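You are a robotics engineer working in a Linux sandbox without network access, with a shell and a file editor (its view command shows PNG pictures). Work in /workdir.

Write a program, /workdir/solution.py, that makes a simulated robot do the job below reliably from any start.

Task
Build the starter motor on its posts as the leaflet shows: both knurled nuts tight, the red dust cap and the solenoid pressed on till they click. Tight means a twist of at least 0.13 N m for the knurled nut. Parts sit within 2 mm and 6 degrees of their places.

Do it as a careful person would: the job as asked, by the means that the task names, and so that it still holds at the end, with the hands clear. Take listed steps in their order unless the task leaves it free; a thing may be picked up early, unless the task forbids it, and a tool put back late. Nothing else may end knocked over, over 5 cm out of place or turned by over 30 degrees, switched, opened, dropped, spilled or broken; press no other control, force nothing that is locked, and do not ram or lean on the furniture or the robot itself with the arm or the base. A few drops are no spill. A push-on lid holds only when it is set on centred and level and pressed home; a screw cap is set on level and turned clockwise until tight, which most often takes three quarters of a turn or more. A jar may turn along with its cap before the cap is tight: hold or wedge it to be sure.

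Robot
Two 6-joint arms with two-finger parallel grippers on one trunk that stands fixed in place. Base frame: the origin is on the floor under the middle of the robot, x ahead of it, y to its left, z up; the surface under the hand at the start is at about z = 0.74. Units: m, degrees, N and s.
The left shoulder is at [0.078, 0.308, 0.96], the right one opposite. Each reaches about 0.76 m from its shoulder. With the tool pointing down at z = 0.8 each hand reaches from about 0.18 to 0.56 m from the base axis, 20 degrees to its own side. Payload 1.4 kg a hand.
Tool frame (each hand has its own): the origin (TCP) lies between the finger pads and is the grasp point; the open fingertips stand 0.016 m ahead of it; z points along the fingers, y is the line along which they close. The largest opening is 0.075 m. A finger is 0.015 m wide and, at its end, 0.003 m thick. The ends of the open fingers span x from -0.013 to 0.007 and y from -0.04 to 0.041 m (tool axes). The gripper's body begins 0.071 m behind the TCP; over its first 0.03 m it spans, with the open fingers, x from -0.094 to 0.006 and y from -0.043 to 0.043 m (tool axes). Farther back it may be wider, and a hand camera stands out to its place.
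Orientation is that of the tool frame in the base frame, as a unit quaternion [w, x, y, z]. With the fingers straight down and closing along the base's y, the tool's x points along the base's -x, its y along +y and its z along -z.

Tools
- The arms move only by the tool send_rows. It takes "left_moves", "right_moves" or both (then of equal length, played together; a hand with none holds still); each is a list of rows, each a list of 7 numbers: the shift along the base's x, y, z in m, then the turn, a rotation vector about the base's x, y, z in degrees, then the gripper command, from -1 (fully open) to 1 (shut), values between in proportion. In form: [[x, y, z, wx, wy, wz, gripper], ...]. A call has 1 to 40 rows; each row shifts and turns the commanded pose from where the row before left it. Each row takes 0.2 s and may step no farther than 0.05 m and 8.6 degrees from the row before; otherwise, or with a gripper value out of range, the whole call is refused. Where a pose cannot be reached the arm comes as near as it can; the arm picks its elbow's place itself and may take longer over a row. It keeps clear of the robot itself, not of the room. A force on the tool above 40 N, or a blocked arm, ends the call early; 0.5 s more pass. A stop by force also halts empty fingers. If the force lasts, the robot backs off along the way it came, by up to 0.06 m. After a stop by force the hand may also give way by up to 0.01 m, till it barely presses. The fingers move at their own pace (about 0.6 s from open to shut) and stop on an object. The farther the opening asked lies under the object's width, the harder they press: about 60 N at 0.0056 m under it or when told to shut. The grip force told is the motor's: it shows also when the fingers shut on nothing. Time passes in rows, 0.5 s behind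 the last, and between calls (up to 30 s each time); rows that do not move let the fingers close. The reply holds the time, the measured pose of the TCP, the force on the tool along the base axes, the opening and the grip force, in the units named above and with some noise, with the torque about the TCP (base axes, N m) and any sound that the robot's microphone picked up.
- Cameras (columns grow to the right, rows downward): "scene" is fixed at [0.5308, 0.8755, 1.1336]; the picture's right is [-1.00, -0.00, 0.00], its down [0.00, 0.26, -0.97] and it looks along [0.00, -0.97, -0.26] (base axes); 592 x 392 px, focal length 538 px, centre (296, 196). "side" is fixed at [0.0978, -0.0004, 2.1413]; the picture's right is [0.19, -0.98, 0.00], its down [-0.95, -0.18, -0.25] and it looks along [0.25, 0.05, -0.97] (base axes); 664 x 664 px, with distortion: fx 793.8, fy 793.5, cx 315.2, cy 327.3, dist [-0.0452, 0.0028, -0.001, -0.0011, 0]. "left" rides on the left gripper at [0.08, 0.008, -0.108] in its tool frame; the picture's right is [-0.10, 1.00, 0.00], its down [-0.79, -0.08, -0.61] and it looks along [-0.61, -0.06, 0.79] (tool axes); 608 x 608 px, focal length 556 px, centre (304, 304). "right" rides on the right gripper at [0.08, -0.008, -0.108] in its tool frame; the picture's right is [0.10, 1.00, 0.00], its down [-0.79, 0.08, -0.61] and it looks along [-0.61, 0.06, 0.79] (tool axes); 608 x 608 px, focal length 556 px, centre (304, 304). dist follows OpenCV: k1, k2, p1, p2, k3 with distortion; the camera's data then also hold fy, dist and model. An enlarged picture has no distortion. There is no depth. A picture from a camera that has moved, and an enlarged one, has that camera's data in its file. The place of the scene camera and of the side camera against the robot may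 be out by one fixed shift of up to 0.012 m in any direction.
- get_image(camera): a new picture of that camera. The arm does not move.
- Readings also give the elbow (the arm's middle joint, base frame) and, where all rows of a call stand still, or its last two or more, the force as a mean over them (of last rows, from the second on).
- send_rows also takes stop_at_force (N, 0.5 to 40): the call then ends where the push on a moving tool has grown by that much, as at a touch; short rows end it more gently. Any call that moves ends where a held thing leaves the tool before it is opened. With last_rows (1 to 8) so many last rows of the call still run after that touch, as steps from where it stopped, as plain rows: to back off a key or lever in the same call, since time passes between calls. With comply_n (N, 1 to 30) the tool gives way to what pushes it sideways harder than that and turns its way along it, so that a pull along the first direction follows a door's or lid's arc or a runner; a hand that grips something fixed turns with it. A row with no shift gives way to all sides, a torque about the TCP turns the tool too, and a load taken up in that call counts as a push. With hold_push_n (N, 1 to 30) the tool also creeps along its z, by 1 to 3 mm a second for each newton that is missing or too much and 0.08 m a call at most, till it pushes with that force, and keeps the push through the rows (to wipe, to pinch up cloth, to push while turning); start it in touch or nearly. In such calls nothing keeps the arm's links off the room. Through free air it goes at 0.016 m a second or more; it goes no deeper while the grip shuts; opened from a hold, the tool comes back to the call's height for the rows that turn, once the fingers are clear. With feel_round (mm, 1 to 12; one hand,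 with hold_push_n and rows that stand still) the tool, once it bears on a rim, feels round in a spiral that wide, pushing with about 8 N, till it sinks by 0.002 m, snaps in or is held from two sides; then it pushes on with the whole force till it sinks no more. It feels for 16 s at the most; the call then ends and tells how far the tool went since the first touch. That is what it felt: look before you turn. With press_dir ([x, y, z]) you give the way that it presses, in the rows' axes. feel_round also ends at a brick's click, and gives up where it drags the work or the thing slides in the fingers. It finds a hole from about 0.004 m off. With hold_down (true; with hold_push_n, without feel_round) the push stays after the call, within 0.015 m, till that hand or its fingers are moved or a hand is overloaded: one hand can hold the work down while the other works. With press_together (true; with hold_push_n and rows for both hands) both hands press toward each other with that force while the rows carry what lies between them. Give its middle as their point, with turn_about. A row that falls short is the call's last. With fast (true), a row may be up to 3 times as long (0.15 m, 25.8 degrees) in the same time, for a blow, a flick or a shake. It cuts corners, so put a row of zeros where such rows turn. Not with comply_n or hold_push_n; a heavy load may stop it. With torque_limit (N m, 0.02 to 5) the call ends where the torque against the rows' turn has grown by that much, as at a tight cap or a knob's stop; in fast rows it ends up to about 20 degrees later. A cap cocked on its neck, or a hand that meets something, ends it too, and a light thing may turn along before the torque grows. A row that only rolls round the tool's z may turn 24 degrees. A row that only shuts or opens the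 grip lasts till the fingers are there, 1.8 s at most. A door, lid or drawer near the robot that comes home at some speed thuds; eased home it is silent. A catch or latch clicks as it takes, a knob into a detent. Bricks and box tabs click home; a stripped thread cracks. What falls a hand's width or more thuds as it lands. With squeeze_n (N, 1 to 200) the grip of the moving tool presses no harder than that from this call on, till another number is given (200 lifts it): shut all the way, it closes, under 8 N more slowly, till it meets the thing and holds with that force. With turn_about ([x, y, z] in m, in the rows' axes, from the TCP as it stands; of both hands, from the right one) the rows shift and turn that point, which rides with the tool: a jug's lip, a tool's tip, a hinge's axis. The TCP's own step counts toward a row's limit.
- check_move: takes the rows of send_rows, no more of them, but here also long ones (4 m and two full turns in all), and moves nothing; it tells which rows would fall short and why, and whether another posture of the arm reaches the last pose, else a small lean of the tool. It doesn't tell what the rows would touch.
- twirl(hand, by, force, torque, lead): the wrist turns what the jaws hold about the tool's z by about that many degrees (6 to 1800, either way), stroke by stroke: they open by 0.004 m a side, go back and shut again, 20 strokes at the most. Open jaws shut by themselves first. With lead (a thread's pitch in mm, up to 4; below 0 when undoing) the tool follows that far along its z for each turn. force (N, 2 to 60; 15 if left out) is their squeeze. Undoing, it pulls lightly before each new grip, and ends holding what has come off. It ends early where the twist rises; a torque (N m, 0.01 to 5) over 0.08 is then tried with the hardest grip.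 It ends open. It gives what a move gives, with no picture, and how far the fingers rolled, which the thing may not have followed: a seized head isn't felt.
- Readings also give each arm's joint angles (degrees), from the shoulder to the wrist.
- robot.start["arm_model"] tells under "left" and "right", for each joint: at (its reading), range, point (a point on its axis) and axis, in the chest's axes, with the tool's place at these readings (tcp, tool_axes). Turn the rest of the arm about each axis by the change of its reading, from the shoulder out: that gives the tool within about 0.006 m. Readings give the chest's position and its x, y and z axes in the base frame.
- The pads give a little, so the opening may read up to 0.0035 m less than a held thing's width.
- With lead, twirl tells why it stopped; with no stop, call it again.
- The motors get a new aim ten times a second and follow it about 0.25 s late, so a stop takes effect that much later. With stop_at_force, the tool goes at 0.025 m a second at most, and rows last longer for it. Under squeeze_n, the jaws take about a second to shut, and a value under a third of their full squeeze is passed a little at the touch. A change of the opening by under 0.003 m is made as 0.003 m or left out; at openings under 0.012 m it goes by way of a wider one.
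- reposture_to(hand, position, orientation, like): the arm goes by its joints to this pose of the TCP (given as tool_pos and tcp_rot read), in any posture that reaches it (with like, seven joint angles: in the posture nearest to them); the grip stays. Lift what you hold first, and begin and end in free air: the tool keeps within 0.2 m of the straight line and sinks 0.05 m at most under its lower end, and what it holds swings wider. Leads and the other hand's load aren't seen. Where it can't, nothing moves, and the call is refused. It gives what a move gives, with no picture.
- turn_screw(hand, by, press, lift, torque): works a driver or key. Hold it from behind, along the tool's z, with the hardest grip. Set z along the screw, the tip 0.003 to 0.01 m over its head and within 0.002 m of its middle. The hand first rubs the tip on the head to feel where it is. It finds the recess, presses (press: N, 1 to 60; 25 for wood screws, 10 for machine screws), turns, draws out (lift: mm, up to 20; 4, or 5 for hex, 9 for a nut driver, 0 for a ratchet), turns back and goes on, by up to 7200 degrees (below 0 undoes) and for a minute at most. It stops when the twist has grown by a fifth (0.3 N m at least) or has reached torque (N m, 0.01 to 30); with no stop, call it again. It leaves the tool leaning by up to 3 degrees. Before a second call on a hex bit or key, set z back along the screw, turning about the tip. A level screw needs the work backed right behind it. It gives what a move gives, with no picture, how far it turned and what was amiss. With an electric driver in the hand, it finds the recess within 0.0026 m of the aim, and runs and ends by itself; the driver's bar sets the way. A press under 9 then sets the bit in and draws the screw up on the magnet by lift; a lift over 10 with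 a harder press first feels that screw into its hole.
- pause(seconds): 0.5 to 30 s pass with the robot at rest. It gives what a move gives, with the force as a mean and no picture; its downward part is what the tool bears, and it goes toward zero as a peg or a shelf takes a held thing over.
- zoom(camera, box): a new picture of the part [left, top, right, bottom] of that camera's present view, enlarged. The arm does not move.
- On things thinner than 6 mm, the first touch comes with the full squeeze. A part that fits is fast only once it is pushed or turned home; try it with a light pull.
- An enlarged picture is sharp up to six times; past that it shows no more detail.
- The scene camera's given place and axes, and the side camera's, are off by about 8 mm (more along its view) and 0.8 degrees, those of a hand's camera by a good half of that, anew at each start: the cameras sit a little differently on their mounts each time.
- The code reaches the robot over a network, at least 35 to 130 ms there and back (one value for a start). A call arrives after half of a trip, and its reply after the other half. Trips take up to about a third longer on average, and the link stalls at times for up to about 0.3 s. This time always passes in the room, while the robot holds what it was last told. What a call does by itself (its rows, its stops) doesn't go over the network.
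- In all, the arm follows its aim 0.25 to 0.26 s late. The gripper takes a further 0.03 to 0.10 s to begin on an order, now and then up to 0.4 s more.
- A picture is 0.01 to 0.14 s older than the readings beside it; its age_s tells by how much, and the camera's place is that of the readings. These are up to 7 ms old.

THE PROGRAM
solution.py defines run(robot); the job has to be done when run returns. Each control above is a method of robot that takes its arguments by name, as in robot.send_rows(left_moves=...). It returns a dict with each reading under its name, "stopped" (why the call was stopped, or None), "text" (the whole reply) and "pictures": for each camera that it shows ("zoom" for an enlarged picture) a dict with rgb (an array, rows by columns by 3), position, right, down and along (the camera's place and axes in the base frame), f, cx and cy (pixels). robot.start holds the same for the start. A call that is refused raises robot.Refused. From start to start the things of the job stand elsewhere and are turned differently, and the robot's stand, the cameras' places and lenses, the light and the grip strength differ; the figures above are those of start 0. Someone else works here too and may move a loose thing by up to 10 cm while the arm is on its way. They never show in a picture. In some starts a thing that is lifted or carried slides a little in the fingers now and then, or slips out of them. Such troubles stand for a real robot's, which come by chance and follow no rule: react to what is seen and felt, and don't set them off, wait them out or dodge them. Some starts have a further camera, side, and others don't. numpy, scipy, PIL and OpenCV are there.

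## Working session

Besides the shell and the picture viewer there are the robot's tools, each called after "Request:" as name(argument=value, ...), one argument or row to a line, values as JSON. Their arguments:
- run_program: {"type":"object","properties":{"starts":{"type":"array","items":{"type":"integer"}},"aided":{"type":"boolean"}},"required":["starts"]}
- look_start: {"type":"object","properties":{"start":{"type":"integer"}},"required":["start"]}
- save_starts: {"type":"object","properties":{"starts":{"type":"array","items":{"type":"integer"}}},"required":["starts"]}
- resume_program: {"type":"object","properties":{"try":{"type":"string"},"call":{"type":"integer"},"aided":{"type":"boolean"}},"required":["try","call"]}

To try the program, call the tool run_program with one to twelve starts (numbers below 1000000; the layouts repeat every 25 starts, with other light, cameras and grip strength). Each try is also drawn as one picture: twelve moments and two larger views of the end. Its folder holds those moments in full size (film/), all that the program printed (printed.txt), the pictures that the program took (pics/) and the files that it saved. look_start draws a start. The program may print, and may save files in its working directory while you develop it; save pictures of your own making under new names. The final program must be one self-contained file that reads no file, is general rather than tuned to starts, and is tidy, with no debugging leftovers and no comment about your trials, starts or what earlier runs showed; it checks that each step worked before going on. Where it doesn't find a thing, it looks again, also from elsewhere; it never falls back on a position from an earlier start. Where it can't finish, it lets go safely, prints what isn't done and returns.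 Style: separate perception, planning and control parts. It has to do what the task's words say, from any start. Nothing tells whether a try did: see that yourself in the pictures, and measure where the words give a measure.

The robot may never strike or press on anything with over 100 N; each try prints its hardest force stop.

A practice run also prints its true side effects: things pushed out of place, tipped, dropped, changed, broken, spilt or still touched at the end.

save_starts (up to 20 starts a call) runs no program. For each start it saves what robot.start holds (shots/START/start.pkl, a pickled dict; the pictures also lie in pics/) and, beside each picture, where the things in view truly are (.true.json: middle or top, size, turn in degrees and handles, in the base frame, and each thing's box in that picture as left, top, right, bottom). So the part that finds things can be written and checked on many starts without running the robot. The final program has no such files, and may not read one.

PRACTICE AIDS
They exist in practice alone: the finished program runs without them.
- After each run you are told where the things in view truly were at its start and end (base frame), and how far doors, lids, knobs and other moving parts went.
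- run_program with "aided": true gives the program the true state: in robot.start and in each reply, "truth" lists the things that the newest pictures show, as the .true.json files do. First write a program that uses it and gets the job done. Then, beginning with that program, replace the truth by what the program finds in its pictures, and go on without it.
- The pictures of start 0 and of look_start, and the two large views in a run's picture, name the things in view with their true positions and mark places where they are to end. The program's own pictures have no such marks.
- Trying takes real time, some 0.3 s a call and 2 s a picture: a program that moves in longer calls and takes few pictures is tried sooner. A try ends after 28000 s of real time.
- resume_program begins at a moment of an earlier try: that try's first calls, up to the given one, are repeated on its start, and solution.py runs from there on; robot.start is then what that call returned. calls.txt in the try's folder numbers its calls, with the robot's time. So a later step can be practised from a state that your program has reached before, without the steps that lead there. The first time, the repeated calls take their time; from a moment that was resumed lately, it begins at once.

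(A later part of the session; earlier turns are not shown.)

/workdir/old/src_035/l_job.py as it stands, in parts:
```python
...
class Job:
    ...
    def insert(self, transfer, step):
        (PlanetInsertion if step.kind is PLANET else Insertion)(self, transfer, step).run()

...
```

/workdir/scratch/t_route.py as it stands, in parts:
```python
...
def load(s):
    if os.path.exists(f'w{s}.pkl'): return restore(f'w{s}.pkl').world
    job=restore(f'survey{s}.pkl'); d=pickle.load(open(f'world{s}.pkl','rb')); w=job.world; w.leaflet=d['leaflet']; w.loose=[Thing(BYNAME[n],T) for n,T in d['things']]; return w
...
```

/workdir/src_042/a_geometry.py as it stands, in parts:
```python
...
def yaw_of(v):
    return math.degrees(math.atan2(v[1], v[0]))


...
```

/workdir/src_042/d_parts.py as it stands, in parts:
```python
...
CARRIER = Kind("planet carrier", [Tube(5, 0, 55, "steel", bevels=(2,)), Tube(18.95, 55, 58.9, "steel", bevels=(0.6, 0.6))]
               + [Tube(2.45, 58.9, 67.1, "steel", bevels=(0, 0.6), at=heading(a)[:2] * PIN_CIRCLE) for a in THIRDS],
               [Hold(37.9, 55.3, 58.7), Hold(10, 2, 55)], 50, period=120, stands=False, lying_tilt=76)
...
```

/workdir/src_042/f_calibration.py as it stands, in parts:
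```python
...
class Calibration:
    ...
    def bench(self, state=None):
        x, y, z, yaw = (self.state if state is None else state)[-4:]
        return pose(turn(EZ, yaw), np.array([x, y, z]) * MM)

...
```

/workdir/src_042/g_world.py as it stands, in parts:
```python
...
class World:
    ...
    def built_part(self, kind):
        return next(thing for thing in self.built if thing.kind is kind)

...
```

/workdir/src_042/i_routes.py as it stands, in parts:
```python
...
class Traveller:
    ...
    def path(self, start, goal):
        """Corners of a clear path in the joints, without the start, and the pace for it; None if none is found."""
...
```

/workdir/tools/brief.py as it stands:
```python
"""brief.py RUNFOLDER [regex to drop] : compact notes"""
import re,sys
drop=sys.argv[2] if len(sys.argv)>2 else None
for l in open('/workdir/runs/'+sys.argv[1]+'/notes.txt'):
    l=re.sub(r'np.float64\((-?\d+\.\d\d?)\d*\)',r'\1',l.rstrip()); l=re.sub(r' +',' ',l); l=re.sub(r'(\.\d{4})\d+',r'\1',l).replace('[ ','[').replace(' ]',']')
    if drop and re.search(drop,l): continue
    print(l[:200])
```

View /workdir/scratch/o.jpg

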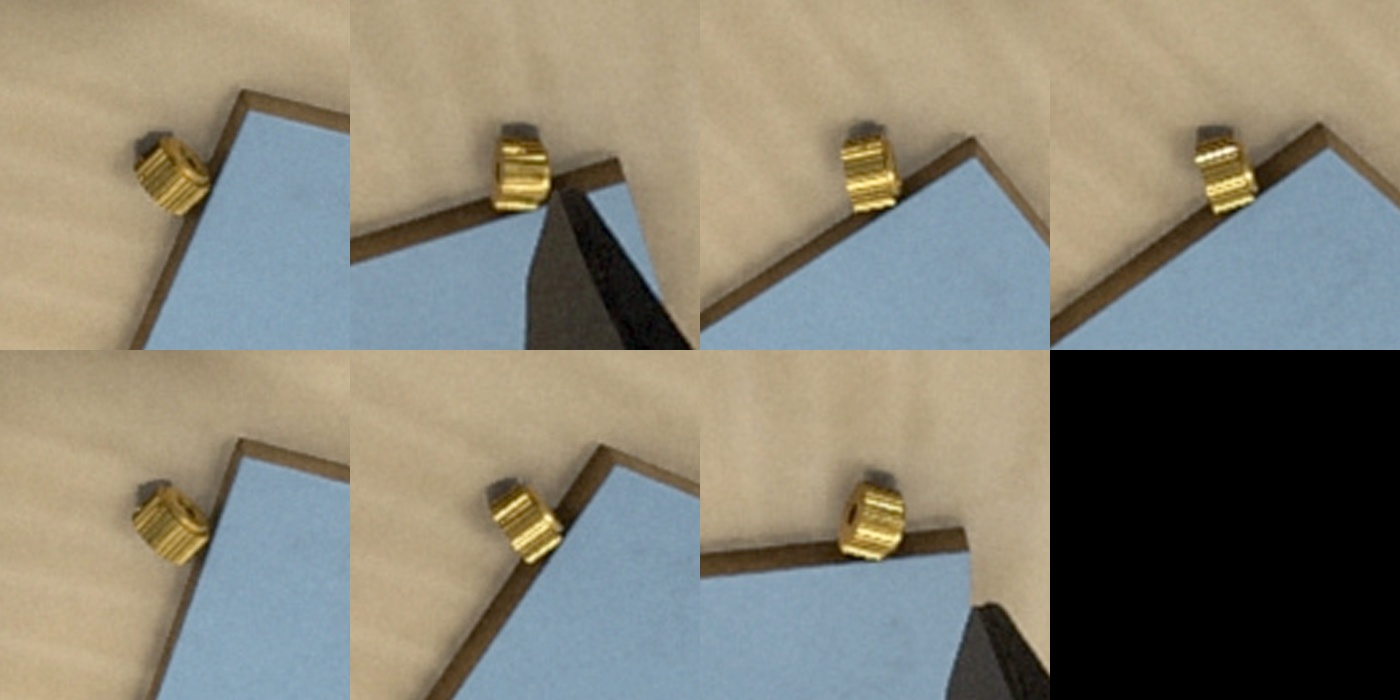

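```bash
cd /workdir; sed -n '134,162p' src/d_parts.py; cat > scratch/t_cy.py <<'E'
import sys,glob; sys.path.insert(0,'/workdir/dev')
import os; os.chdir('/workdir/scratch')
from devjob import *
for d in sorted(glob.glob('/workdir/runs/04[13]_start*')):
    t=[]
    for i in (4,5,6,7,8,9):
        if os.path.exists(f'{d}/s{i}.pkl'):
            w=pickle.load(open(f'{d}/s{i}.pkl','rb'))['world']; t.append('%5.1f'%yaw_of(w.built_part(CARRIER).T[:3,0]))
    tr=[l for l in open(d+'/printed.txt') if 'carrier' in l]
    print(d[14:],*t,'bench yaw %.1f'%yaw_of(w.bench[:3,0]),sum('crank' in l for l in open(d+'/notes.txt')))
E
python3 scratch/t_cy.py; cat runs/043_start45/printed.txt | tail -5; grep -n "def measure_built" -A22 src/k_sight.py
```

```text
# A tight spot on a part's way down: the height of its foot there, the height on the part that meets the spot, the
# play (all mm), and whether the spot belongs to the step's base rather than to the housing.
Gate = namedtuple("Gate", "height lead play on_base", defaults=(False,))
# A step of the leaflet. seat: x, y, z (mm) and turn of the part in the bench frame. slide: how far above its seat
# the part is guided well enough to be let go. base: an earlier part, with play of its own, that this one goes onto.
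# tilts: how the tool may lean against the part's axis. lean: how far the part is held leaning toward the motor's axis.
ANY_TILT = -180, 180
Step = namedtuple("Step", "kind seat gates slide base tilts lean", defaults=(None, ANY_TILT, 0))
STEPS = [Step(PINION, (0, 0, 11, 0), [Gate(40, 14, 1.7)], 22),
         Step(FORK, (0, -27.8, 46, -90), [Gate(58.7, 4, 0.9), Gate(52.5, 0, 1.3)], 8),
         Step(RING, (0, 0, 54, 0), [Gate(63, 0, 2.0)], 4),
         Step(CARRIER, (0, 0, 3, 0), [Gate(58, 0, 2.2)], 36),
         *[Step(PLANET, (*heading(a)[:2] * PIN_CIRCLE, 62, 0), [Gate(74, 0, 1.5, True), Gate(70, 0, 0.9, True)], 10, CARRIER,
                (-45, -10), 7) for a in THIRDS],
         Step(COVER, (0, 0, 71, 0), [Gate(74, 0, 1.8)], 0),
         Step(ARMATURE, (0, 0, 62, 0), [Gate(84, 0, 1.6)], 0),
         Step(FRAME, (0, 0, 63, 0), [Gate(170, 0, 4), Gate(112, 14, 2.2, True), Gate(76, 0, 1.5)], 4, ARMATURE),
         Step(BRUSH_PLATE, (0, 0, 139, 45), [Gate(170, 0, 4), Gate(149, 0, 1.0, True)], 0, ARMATURE),
         Step(BRACKET, (0, 0, 145, 0), [Gate(162, 8, 1.3)], 4),
         Step(CAP, (0, 0, 160, 0), [Gate(169, 0, 1.0)], 0),
         *[Step(NUT, (k * STUD, 0, 159, 0), [Gate(170, 0, 1.2)], 0) for k in (1, -1)],
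         Step(PLUNGER, (0, SEAT, 54, 0), [Gate(63, 0, 1.7)], 3),
         Step(SPRING, (0, SEAT, 88.7, 0), [Gate(99.7, 0, 1.9, True)], 4, PLUNGER),
         Step(SOLENOID, (0, SEAT, 63, 0), [Gate(110, 0, 4, True), Gate(88, 0, 2.5, True)], 0, PLUNGER)]


def seat_pose(step):
    return pose(turn(EZ, step.seat[3]), np.array(step.seat[:3]) * MM)
041_start112   1.6  -2.1  -0.2  -0.7  -0.7  -0.7 bench yaw 0.2 1
041_start31   0.3  -1.1  -0.4  -0.8  -0.8  -0.8 bench yaw 0.2 0
041_start33  -1.9   0.3  -1.7  -2.4  -2.4  -2.4 bench yaw -0.2 0
041_start36   1.0  -0.4  -1.1  -2.3  -2.3  -2.3 bench yaw 0.1 0
041_start38   2.0   1.0   1.1   0.2   0.2   0.2 bench yaw 0.1 0
041_start39   0.9 bench yaw 0.0 0
041_start41  -2.2  -2.5  -1.0  -1.8  -1.8  -1.8 bench yaw 0.1 0
041_start42   1.0   2.6 bench yaw 0.0 0
041_start43 bench yaw 0.0 0
041_start44   3.1   1.0  -0.4   0.2   0.2   0.2 bench yaw -0.0 0
041_start47 bench yaw -0.0 0
041_start48   1.1   1.4   1.3   0.2   0.2   0.2 bench yaw 0.2 0
043_start25   2.0   2.2   2.6   1.6   1.6   1.6 bench yaw 0.5 1
043_start26  -3.0  -0.8  -0.6  -0.7  -0.7  -0.7 bench yaw -0.1 1
043_start27   0.4  -0.5   0.7  -0.2  -0.2  -0.2 bench yaw -0.4 0
043_start28   2.5   2.9   2.9   3.1   3.1   3.1 bench yaw -0.2 1
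043_start29   2.1   2.5  -2.1  -3.3  -3.3  -3.3 bench yaw 0.1 3
043_start30   1.0   0.9   0.5  -0.3  -0.3  -0.3 bench yaw -0.4 0
043_start32   0.8   1.0   1.8   1.2   1.2   1.2 bench yaw 0.0 0
043_start34  -0.7  -0.8  -1.0  -1.7  -1.7  -1.7 bench yaw -0.7 0
043_start35  -0.8  -0.9   0.6  -1.1  -1.1  -1.1 bench yaw -0.2 1
043_start40  -1.2   0.2  -0.3  -0.3  -0.3  -0.3 bench yaw 0.1 0
043_start45   0.2   0.1  -0.7  -8.5  -8.5  -8.5 bench yaw -0.6 0
043_start46  -0.2  -2.2  -1.6  -2.3  -2.3  -2.3 bench yaw 0.3 0
228:    def measure_built(self, thing, views, turns):
229-        """Measures anew a part of the motor that has play, and may have made one of some turns."""
230-        occluders = self.loads() + self.world.motor(without=thing)
231-        prior = stiffness(0.3, (0.3, 0.3, 4) if thing.kind is CARRIER else (1.5, 1.5, 4))
232-        fit = max((fit_pose(thing.kind.shape, start, views, prior, occluders, 1.2, EZ * 10 * MM, most=900)
233-                   for start in self.world.bench @ thing.T @ spins(turns)), key=lambda fit: fit.score)
234-        if fit.score > 0.45 and fit.count > 40:
235-            self.world.move_built(thing, inv(self.world.bench) @ fit.T)
236-
237-    def measure_thing(self, thing, view, reach):
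238-        """Measures a loose part that may be off by reach (mm), as it lies on the ground."""
239-        shape = thing.kind.shape
240-        occluders = self.loads() + self.world.bodies(without=thing)
241-        _, shift = slide_search(shape, thing.T, view, reach, occluders, grain=0.5, most=300)
242-        start = swung(thing.T, view, shift, thing.middle)
243-        prior = stiffness((4, 4, 0.7), (3, 3, 6))
244-        return fit_part(thing.kind, start, [view], prior, occluders, 2.5, expected=thing.T, most=900)
```

```bash
cd /workdir; grep -n "STEP s[4-9] " runs/043_start26/notes.txt; python3 tools/brief.py 043_start26 'candidate' | awk '/STEP s6/{p=1} /STEP s10/{p=0} p' | cut -c1-170
```

```text
127:STEP s4 call 193 t 392 real 926 in calls 499 cpu 100 MB 346
174:STEP s5 call 315 t 654 real 1443 in calls 867 cpu 163 MB 346
216:STEP s6 call 419 t 844 real 1793 in calls 1142 cpu 205 MB 346
244:STEP s7 call 499 t 1006 real 2051 in calls 1367 cpu 234 MB 346
257:STEP s8 call 525 t 1047 real 2124 in calls 1436 cpu 237 MB 346
269:STEP s9 call 553 t 1095 real 2199 in calls 1504 cpu 244 MB 346
STEP s6 call 419 t 844 real 1793 in calls 1142 cpu 205 MB 346
209 843.8 == kind planet gear hand right cost 4.0 tilt -70.0 lift 0.0 direct False
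210 861.4 locate score [0.71] n [201] moved [0.58 0.08 0.13 14.84 -0.45 -0.85] paint 0.82
211 869.6 at grip miss [0.41 -0.22 -0.75 0.06 -0.24 -0.61]
212 871.6 shut width 0.0139 miss [0.12 -0.23 -2.38 0.09 -0.24 -0.59]
213 887.0 set over -0.5137 strain [0.04 0.5 0.43 -0.39 -0.01 0.04]
214 889.3 == kind planet gear hand left cost 4.3 tilt 110.0 lift 0.0 direct False
215 903.9 locate score [0.81] n [201] moved [-0.02 1.75 0.06 -0.94 -6.91 0.17] paint 0.91
216 907.0 at grip miss [0. -0.89 0.39 -0.53 0.58 -0.29]
217 909.0 shut width 0.0139 miss [-0.3 0.42 -0.21 -0.27 0.71 -0.11]
218 923.7 set over 1.3584 strain [-0.25 0.8 -0.59 -0.31 -0.31 0.15]
219 926.0 == kind planet gear hand right cost 4.4 tilt -20.0 lift 0.01 direct True
220 938.0 locate score [0.88] n [222] moved [-1.51 -4.36 0.3 -0.55 -0.02 16.12] paint 0.89
221 942.3 touch before -1.0442 error -1.1708 strain [-0.15 0.53 0.26 -0.59 -0.12 0.06]
222 946.9 at grip miss [0.35 0.16 -0.23 0.66 -0.19 -0.21]
223 948.9 shut width 0.0145 miss [0.38 -0.06 -0.3 0.66 -0.2 -0.33]
224 970.6 load score [0.76 0.7] n [170 128] anchors [0.8 0.75] moved [0.93 -1.7 -0.47 1.32 1.7 15.73]
225 970.6 miss miss [4.05 4.83 -1.12 0.72 -0.53 0.14] foot [-3.37 -4.44 77.62]
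226 975.5 load score [0.8 0.7] n [170 139] anchors [0.8 0.76] moved [0.07 -0.01 -0.05 0.4 -0.27 0.14]
227 975.5 miss miss [-0.16 0.17 0.35 -0.91 0.37 0.2] foot [0.83 0.23 76.15]
228 977.3 swing foot [0.53 0.04 72.72] strain [0.01 -0.18 0.22 -0.31 -0.02 -0.02]
229 977.3 load score [0.74 0.7] n [169 140] anchors [0.79 0.76] moved [0.06 -0.08 -0.3 -0.23 -0.25 0.01]
230 977.3 miss miss [-0.07 0.55 -0.32 -0.51 0.22 0.14] foot [0.75 -0.14 72.82]
231 979.1 swing foot [-0.5 -0.88 64.7] strain [0.06 -0.48 0.52 -0.36 0.09 -0.01]
232 979.1 load score [0.74 0.7] n [158 91] anchors [0.79 0.77] moved [-0.02 0.08 0.31 0.09 -0.05 -0.27]
233 979.1 caught? foot [-0.25 -0.45 65.14] tilt 0.6070 last 67.6677
234 983.0 after score [0.73 0.71] n [215 145] moved [2.07 -1.23 0.1 -0.6 -0.4 -5.23] anchors [0.76 0.74] paint 0.89
235 1005.6 after score [0.73 0.74] n [190 116] moved [1.93 -1.12 0.13 -0.21 -0.06 18.59] anchors [0.77 0.77] paint 0.87
STEP s7 call 499 t 1006 real 2051 in calls 1367 cpu 234 MB 346
236 1005.6 == kind gear cover plate hand left cost 2.2 tilt 50.0 lift 0.0 direct True
237 1013.5 locate score [0.76] n [379] moved [0.84 1.32 0.45 0.24 -0.02 -0.05] paint 0.74
238 1017.6 at grip miss [0.4 0.4 0.2 -0.08 0.42 0.54]
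239 1019.3 shut width 0.0191 miss [-0.02 0.81 -0.1 -0.06 0.53 0.62]
240 1037.5 load score [0.77 0.82] n [366 286] anchors [0.8 0.76] moved [-0.07 0.36 0.81 -0.28 0.06 0.12]
241 1037.5 miss miss [-0.41 -1.77 -7.95 0.43 0.6 -0.19] foot [1.21 1.33 84.95]
242 1040.7 load score [0.75 0.86] n [365 283] anchors [0.81 0.77] moved [-0.02 0.01 0.03 0.06 -0.02 0.06]
243 1040.7 miss miss [0.57 0.4 1.74 0.71 -0.64 -0.46] foot [0.23 -0.85 75.26]
244 1042.3 swing foot [0.61 -1.19 72.2] strain [0.01 0.05 -0.57 0.74 0.12 -0.18]
245 1043.3 swing foot [0.48 -1.31 72.1] strain [-0.02 0.17 -0.57 0.74 0.1 -0.18]
246 1044.4 swing foot [-0.1 -1.07 70.9] strain [0.05 0.12 -0.6 0.73 0.23 -0.17]
247 1046.7 after score [0.79 0.84] n [287 321] moved [-0.79 -0.07 -0.27 -0.01 0.21 1.17] anchors [0.78 0.75] paint 0.84
STEP s8 call 525 t 1047 real 2124 in calls 1436 cpu 237 MB 346
248 1046.7 == kind armature hand left cost 1.0 tilt 50.0 lift 0.0 direct True
249 1057.1 locate score [0.76] n [429] moved [-1.83 -0.88 -0.09 0.29 0.32 0.02] paint 0.89
250 1060.0 at grip miss [0.57 -0. -0.61 0.17 -0.09 0.02]
251 1061.8 shut width 0.042 miss [-0.34 0.05 -1.44 0.21 0.25 -0.12]
252 1083.9 load score [0.79 0.77] n [315 174] anchors [0.83 0.69] moved [1.01 -0.31 0.2 -0.06 -0.48 -0.07]
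253 1083.9 miss miss [4.05 -0.09 -6.87 -0.68 -0.09 0.69] foot [-3.5 -0.56 93.87]
254 1089.2 load score [0.77 0.77] n [304 191] anchors [0.8 0.69] moved [-0.32 0.05 0.11 -0. 0.05 -0.01]
255 1089.2 miss miss [0.06 -0. 0.53 -0.32 0.59 -0.5] foot [0.5 -0.63 86.47]
256 1090.8 swing foot [-0.69 1.53 81.38] strain [-0.07 0.22 -0.48 -0.1 -0.02 -0.06]
257 1092.4 down foot [-0.55 -0.22 62.24] strain [-0.38 -0.08 0.19 -0.28 -0.8 -0.17]
258 1095.0 after score [0.74 0.8] n [312 243] moved [-1.08 -0.98 0.75 -0.06 0.3 -0.75] anchors [0.82 0.83] paint 0.83
STEP s9 call 553 t 1095 real 2199 in calls 1504 cpu 244 MB 346
259 1095.0 == kind field frame hand left cost 2.4 tilt 60.0 lift 0.0 direct True
260 1105.5 locate score [0.88] n [292] moved [-0.76 -2.06 0.21 0.73 -1.54 -1.26] paint 0.77
261 1114.9 at grip miss [6.43 -0.69 8.94 -0.4 -1.49 0.05]
262 1116.6 shut width 0.0592 miss [5.8 -1.06 8.49 -0.33 -1.51 -0.18]
263 1135.0 load score [0.79 0.93] n [271 85] anchors [0.66 0.8] moved [-1.18 -0.43 -0.13 -0.93 -0.44 1.43]
264 1135.0 miss miss [2.16 3.07 -6.37 1.33 0.19 -1.22] foot [-2.04 -3.34 179.37]
265 1139.1 load score [0.79 0.95] n [271 85] anchors [0.67 0.78] moved [0.41 0.48 -0.22 0.05 -0.15 0.05]
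266 1139.1 miss miss [0.24 0.07 0.26 -1.08 0.15 -0.93] foot [-0.12 -0.33 172.74]
267 1140.7 swing foot [0.34 -2.75 169.76] strain [-0.37 0.45 0.01 0.35 0.09 0.13]
268 1141.7 swing foot [-1.38 0.34 164.06] strain [-0.27 -0.35 0.58 -1.11 0.1 -0.36]
269 1144.0 load score [0.79 0.81] n [256 103] anchors [0.85 0.7] moved [-0.33 -0.31 -0.33 -0.26 0.23 -0.13]
270 1144.0 miss miss [0.34 1.56 -7.96 0.79 0.31 -0.12] foot [-0.04 -2.07 122.96]
271 1149.9 load score [0.77 0.81] n [265 98] anchors [0.78 0.7] moved [0.26 -0.3 0.27 0.05 -0.36 -0.01]
272 1149.9 miss miss [1.95 -1.83 0.11 -1.16 -0.2 -0.35] foot [-1.66 1.31 114.89]
273 1151.7 load score [0.76 0.84] n [261 105] anchors [0.82 0.71] moved [0.14 0.04 0.07 -0.02 -0. -0.03]
274 1151.7 miss miss [0.78 -0.21 -0.27 -0.65 0.16 -0.27] foot [-0.49 -0.3 115.27]
275 1153.3 swing foot [-0.05 -1.15 112.57] strain [-0.32 0.51 -0.09 0.6 0.01 0.28]
276 1154.3 swing foot [-1.81 1.92 106.73] strain [-0.22 0.08 -0.09 -0.01 0.04 0.07]
277 1156.0 load score [0.77 0.88] n [251 59] anchors [0.74 0.77] moved [0.59 0.34 0.09 0.01 0.04 0.]
278 1156.0 miss miss [1.25 0.86 -7.38 -0.14 0.19 -0.01] foot [-0.76 -1.67 86.38]
279 1158.8 load score [0.74 0.85] n [251 68] anchors [0.72 0.79] moved [-0.17 -0.1 0.02 -0.02 -0. -0.02]
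280 1158.8 miss miss [0.07 0.28 2. -0.43 0.48 -0.22] foot [0.43 -1.09 77.]
281 1160.3 swing foot [0.32 -0.94 74.37] strain [-0.34 0.28 -0.11 0.26 0. 0.16]
282 1161.4 swing foot [0.32 -0.94 74.37] strain [-0.34 0.43 -0.11 0.26 0. 0.16]
283 1162.4 swing foot [0.32 -0.99 74.14] strain [-0.35 0.52 -0.06 0.22 -0. 0.15]
284 1163.5 swing foot [0.32 -0.99 74.14] strain [-0.35 0.65 -0.06 0.22 -0. 0.15]
285 1164.5 swing foot [0.25 -1.03 74.08] strain [-0.36 0.76 -0.02 0.17 0.01 0.14]
286 1169.3 wiggle foot [-2.41 -2.71 68.71] strain [-0.22 -0.52 0.12 0.18 0.91 0.14]
287 1170.6 down foot [-0.93 -2.01 65.37] strain [-0.03 0.33 0.37 -0.5 0.62 0.13]
288 1171.6 swing foot [-0.98 -1.81 62.68] strain [-0.07 0.2 0.27 -0.18 0.5 0.11]
289 1175.0 after score [0.78 0.85] n [248 143] moved [0.14 -0.84 0.06 -0.11 0.23 -0.33] anchors [0.73 0.82] paint 0.76
```

```bash
cd /workdir; python3 tools/brief.py 043_start45 'candidate' | awk '/STEP s6/{p=1} /STEP s7/{p=0} p' | cut -c1-170
```

```text
STEP s6 call 369 t 630 real 1366 in calls 755 cpu 163 MB 330
208 629.9 == kind planet gear hand left cost 3.3 tilt 0.0 lift 0.0 direct False
209 640.1 locate score [0.81] n [206] moved [1.5 2.28 0.27 -0.39 0.21 5.67] paint 0.72
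210 651.6 at grip miss [0.21 0.2 0.98 0.06 0.01 -0.06]
211 653.7 shut width 0.0148 miss [0.83 0.49 1.2 0.13 -0. 0.05]
212 666.9 set over -1.2326 strain [-0.1 0.64 0.15 -0.21 0.08 -0.]
213 669.1 == kind planet gear hand left cost 3.5 tilt -15.0 lift 0.01 direct True
214 670.9 locate score [0.86] n [216] moved [1.33 0.35 0.27 0.19 0.53 8.94] paint 0.85
215 674.9 touch before -0.8108 error -1.0549 strain [0.18 0.5 -0.03 -0.56 0.21 -0.04]
216 677.2 at grip miss [-0.6 0.03 -0.25 -0. -0.36 -0.18]
217 679.2 shut width 0.0147 miss [-1.03 0.04 -0.44 -0.05 -0.23 -0.27]
218 697.2 load score [0.71 0.69] n [181 173] anchors [0.71 0.75] moved [0.04 -0.77 -0.4 0.47 0.91 8.11]
219 697.2 miss miss [-3.96 2.33 -7.43 0.81 0.86 -0.23] foot [4.57 -2.94 83.93]
220 704.4 load score [0.66 0.68] n [182 170] anchors [0.7 0.73] moved [0.03 0. -0.03 0.22 -0.09 0.11]
221 704.4 miss miss [0.14 -0.08 1.13 -0.34 0.38 -1.04] foot [0.44 -0.58 75.37]
222 706.2 swing foot [-0.19 -0.03 72.87] strain [-0.12 0.41 -0.62 0.41 -0.07 0.22]
223 706.2 load score [0.68 0.69] n [182 169] anchors [0.7 0.74] moved [0.01 -0.01 0.03 0.25 0.03 -0.01]
224 706.2 miss miss [0.8 -0.87 -1.13 -0.74 0.17 -0.83] foot [-0.21 0.18 73.63]
225 710.3 load score [0.69 0.68] n [182 136] anchors [0.69 0.74] moved [-0.06 -0.22 -0.28 -0.27 -0.04 0.07]
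226 710.3 miss miss [0.07 0.33 1.27 -0.41 0.56 -1.41] foot [0.53 -1.01 71.23]
227 712.0 swing foot [0.84 -0.97 70.1] strain [0.05 0.26 -0.02 -0.15 -0.19 -0.12]
228 713.1 swing foot [1.05 -0.99 70.13] strain [-0.14 0.53 0.07 -0.19 -0.28 -0.16]
229 713.1 load score [0.66 0.68] n [182 133] anchors [0.69 0.74] moved [-0.02 0.09 0.01 0.31 0.08 -0.]
230 713.1 caught? foot [1.03 -0.97 71.03] tilt 1.0999 last 67.5
231 715.5 load score [0.66 0.69] n [182 133] anchors [0.7 0.74] moved [0.05 0.02 0.01 -0.06 -0.11 0.02]
232 715.5 miss miss [-0.43 0.13 1.51 -1.08 0.52 -1.81] foot [1.03 -0.8 70.99]
233 717.4 swing foot [0.94 -0.74 70.95] strain [0.15 0.45 0.61 -0.48 -0.28 -0.33]
234 718.5 swing foot [0.96 -0.71 70.7] strain [0.14 0.76 0.7 -0.53 -0.32 -0.43]
235 719.5 load score [0.68 0.7] n [181 132] anchors [0.69 0.75] moved [-0.06 -0. 0.06 0.19 0.12 -0.17]
236 719.5 miss miss [-0.44 -0.02 1.6 -1.91 -0.1 -1.83] foot [1.05 -0.65 70.9]
237 721.4 swing foot [1.35 -0.55 70.72] strain [0.07 0.41 1.17 -0.86 -0.39 -0.41]
238 722.4 swing foot [1.36 -0.44 70.55] strain [0.09 0.77 1.16 -0.85 -0.38 -0.46]
239 723.5 load score [0.63 0.67] n [174 116] anchors [0.71 0.74] moved [0.04 -0.09 -0.01 -0.77 -0.1 -0.]
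240 723.5 miss miss [0.02 -0.74 4.63 -1.86 -0.63 -1.86] foot [0.23 0.01 67.87]
241 727.6 load score [0.68 0.7] n [182 170] anchors [0.71 0.74] moved [-0.01 0.07 -0.14 0.9 -0.06 0.27]
242 727.6 miss miss [-0.03 0.07 -0.74 -2.53 -0.33 -2.72] foot [0.29 -0.8 73.24]
243 729.4 swing foot [-0.79 1.03 66.91] strain [0.16 -0. 0.42 -0.19 -0.36 -0.02]
244 729.4 load score [0.67 0.64] n [174 112] anchors [0.71 0.74] moved [0.11 -0.03 0.16 -0.27 -0.1 -0.08]
245 729.4 caught? foot [-0.44 0.86 66.99] tilt 2.7259 last 67.5
246 733.5 after score [0.69 0.74] n [205 61] moved [-0.53 0.33 0.22 0.18 0.07 -8.57] anchors [0.69 0.74] paint 0.88
```

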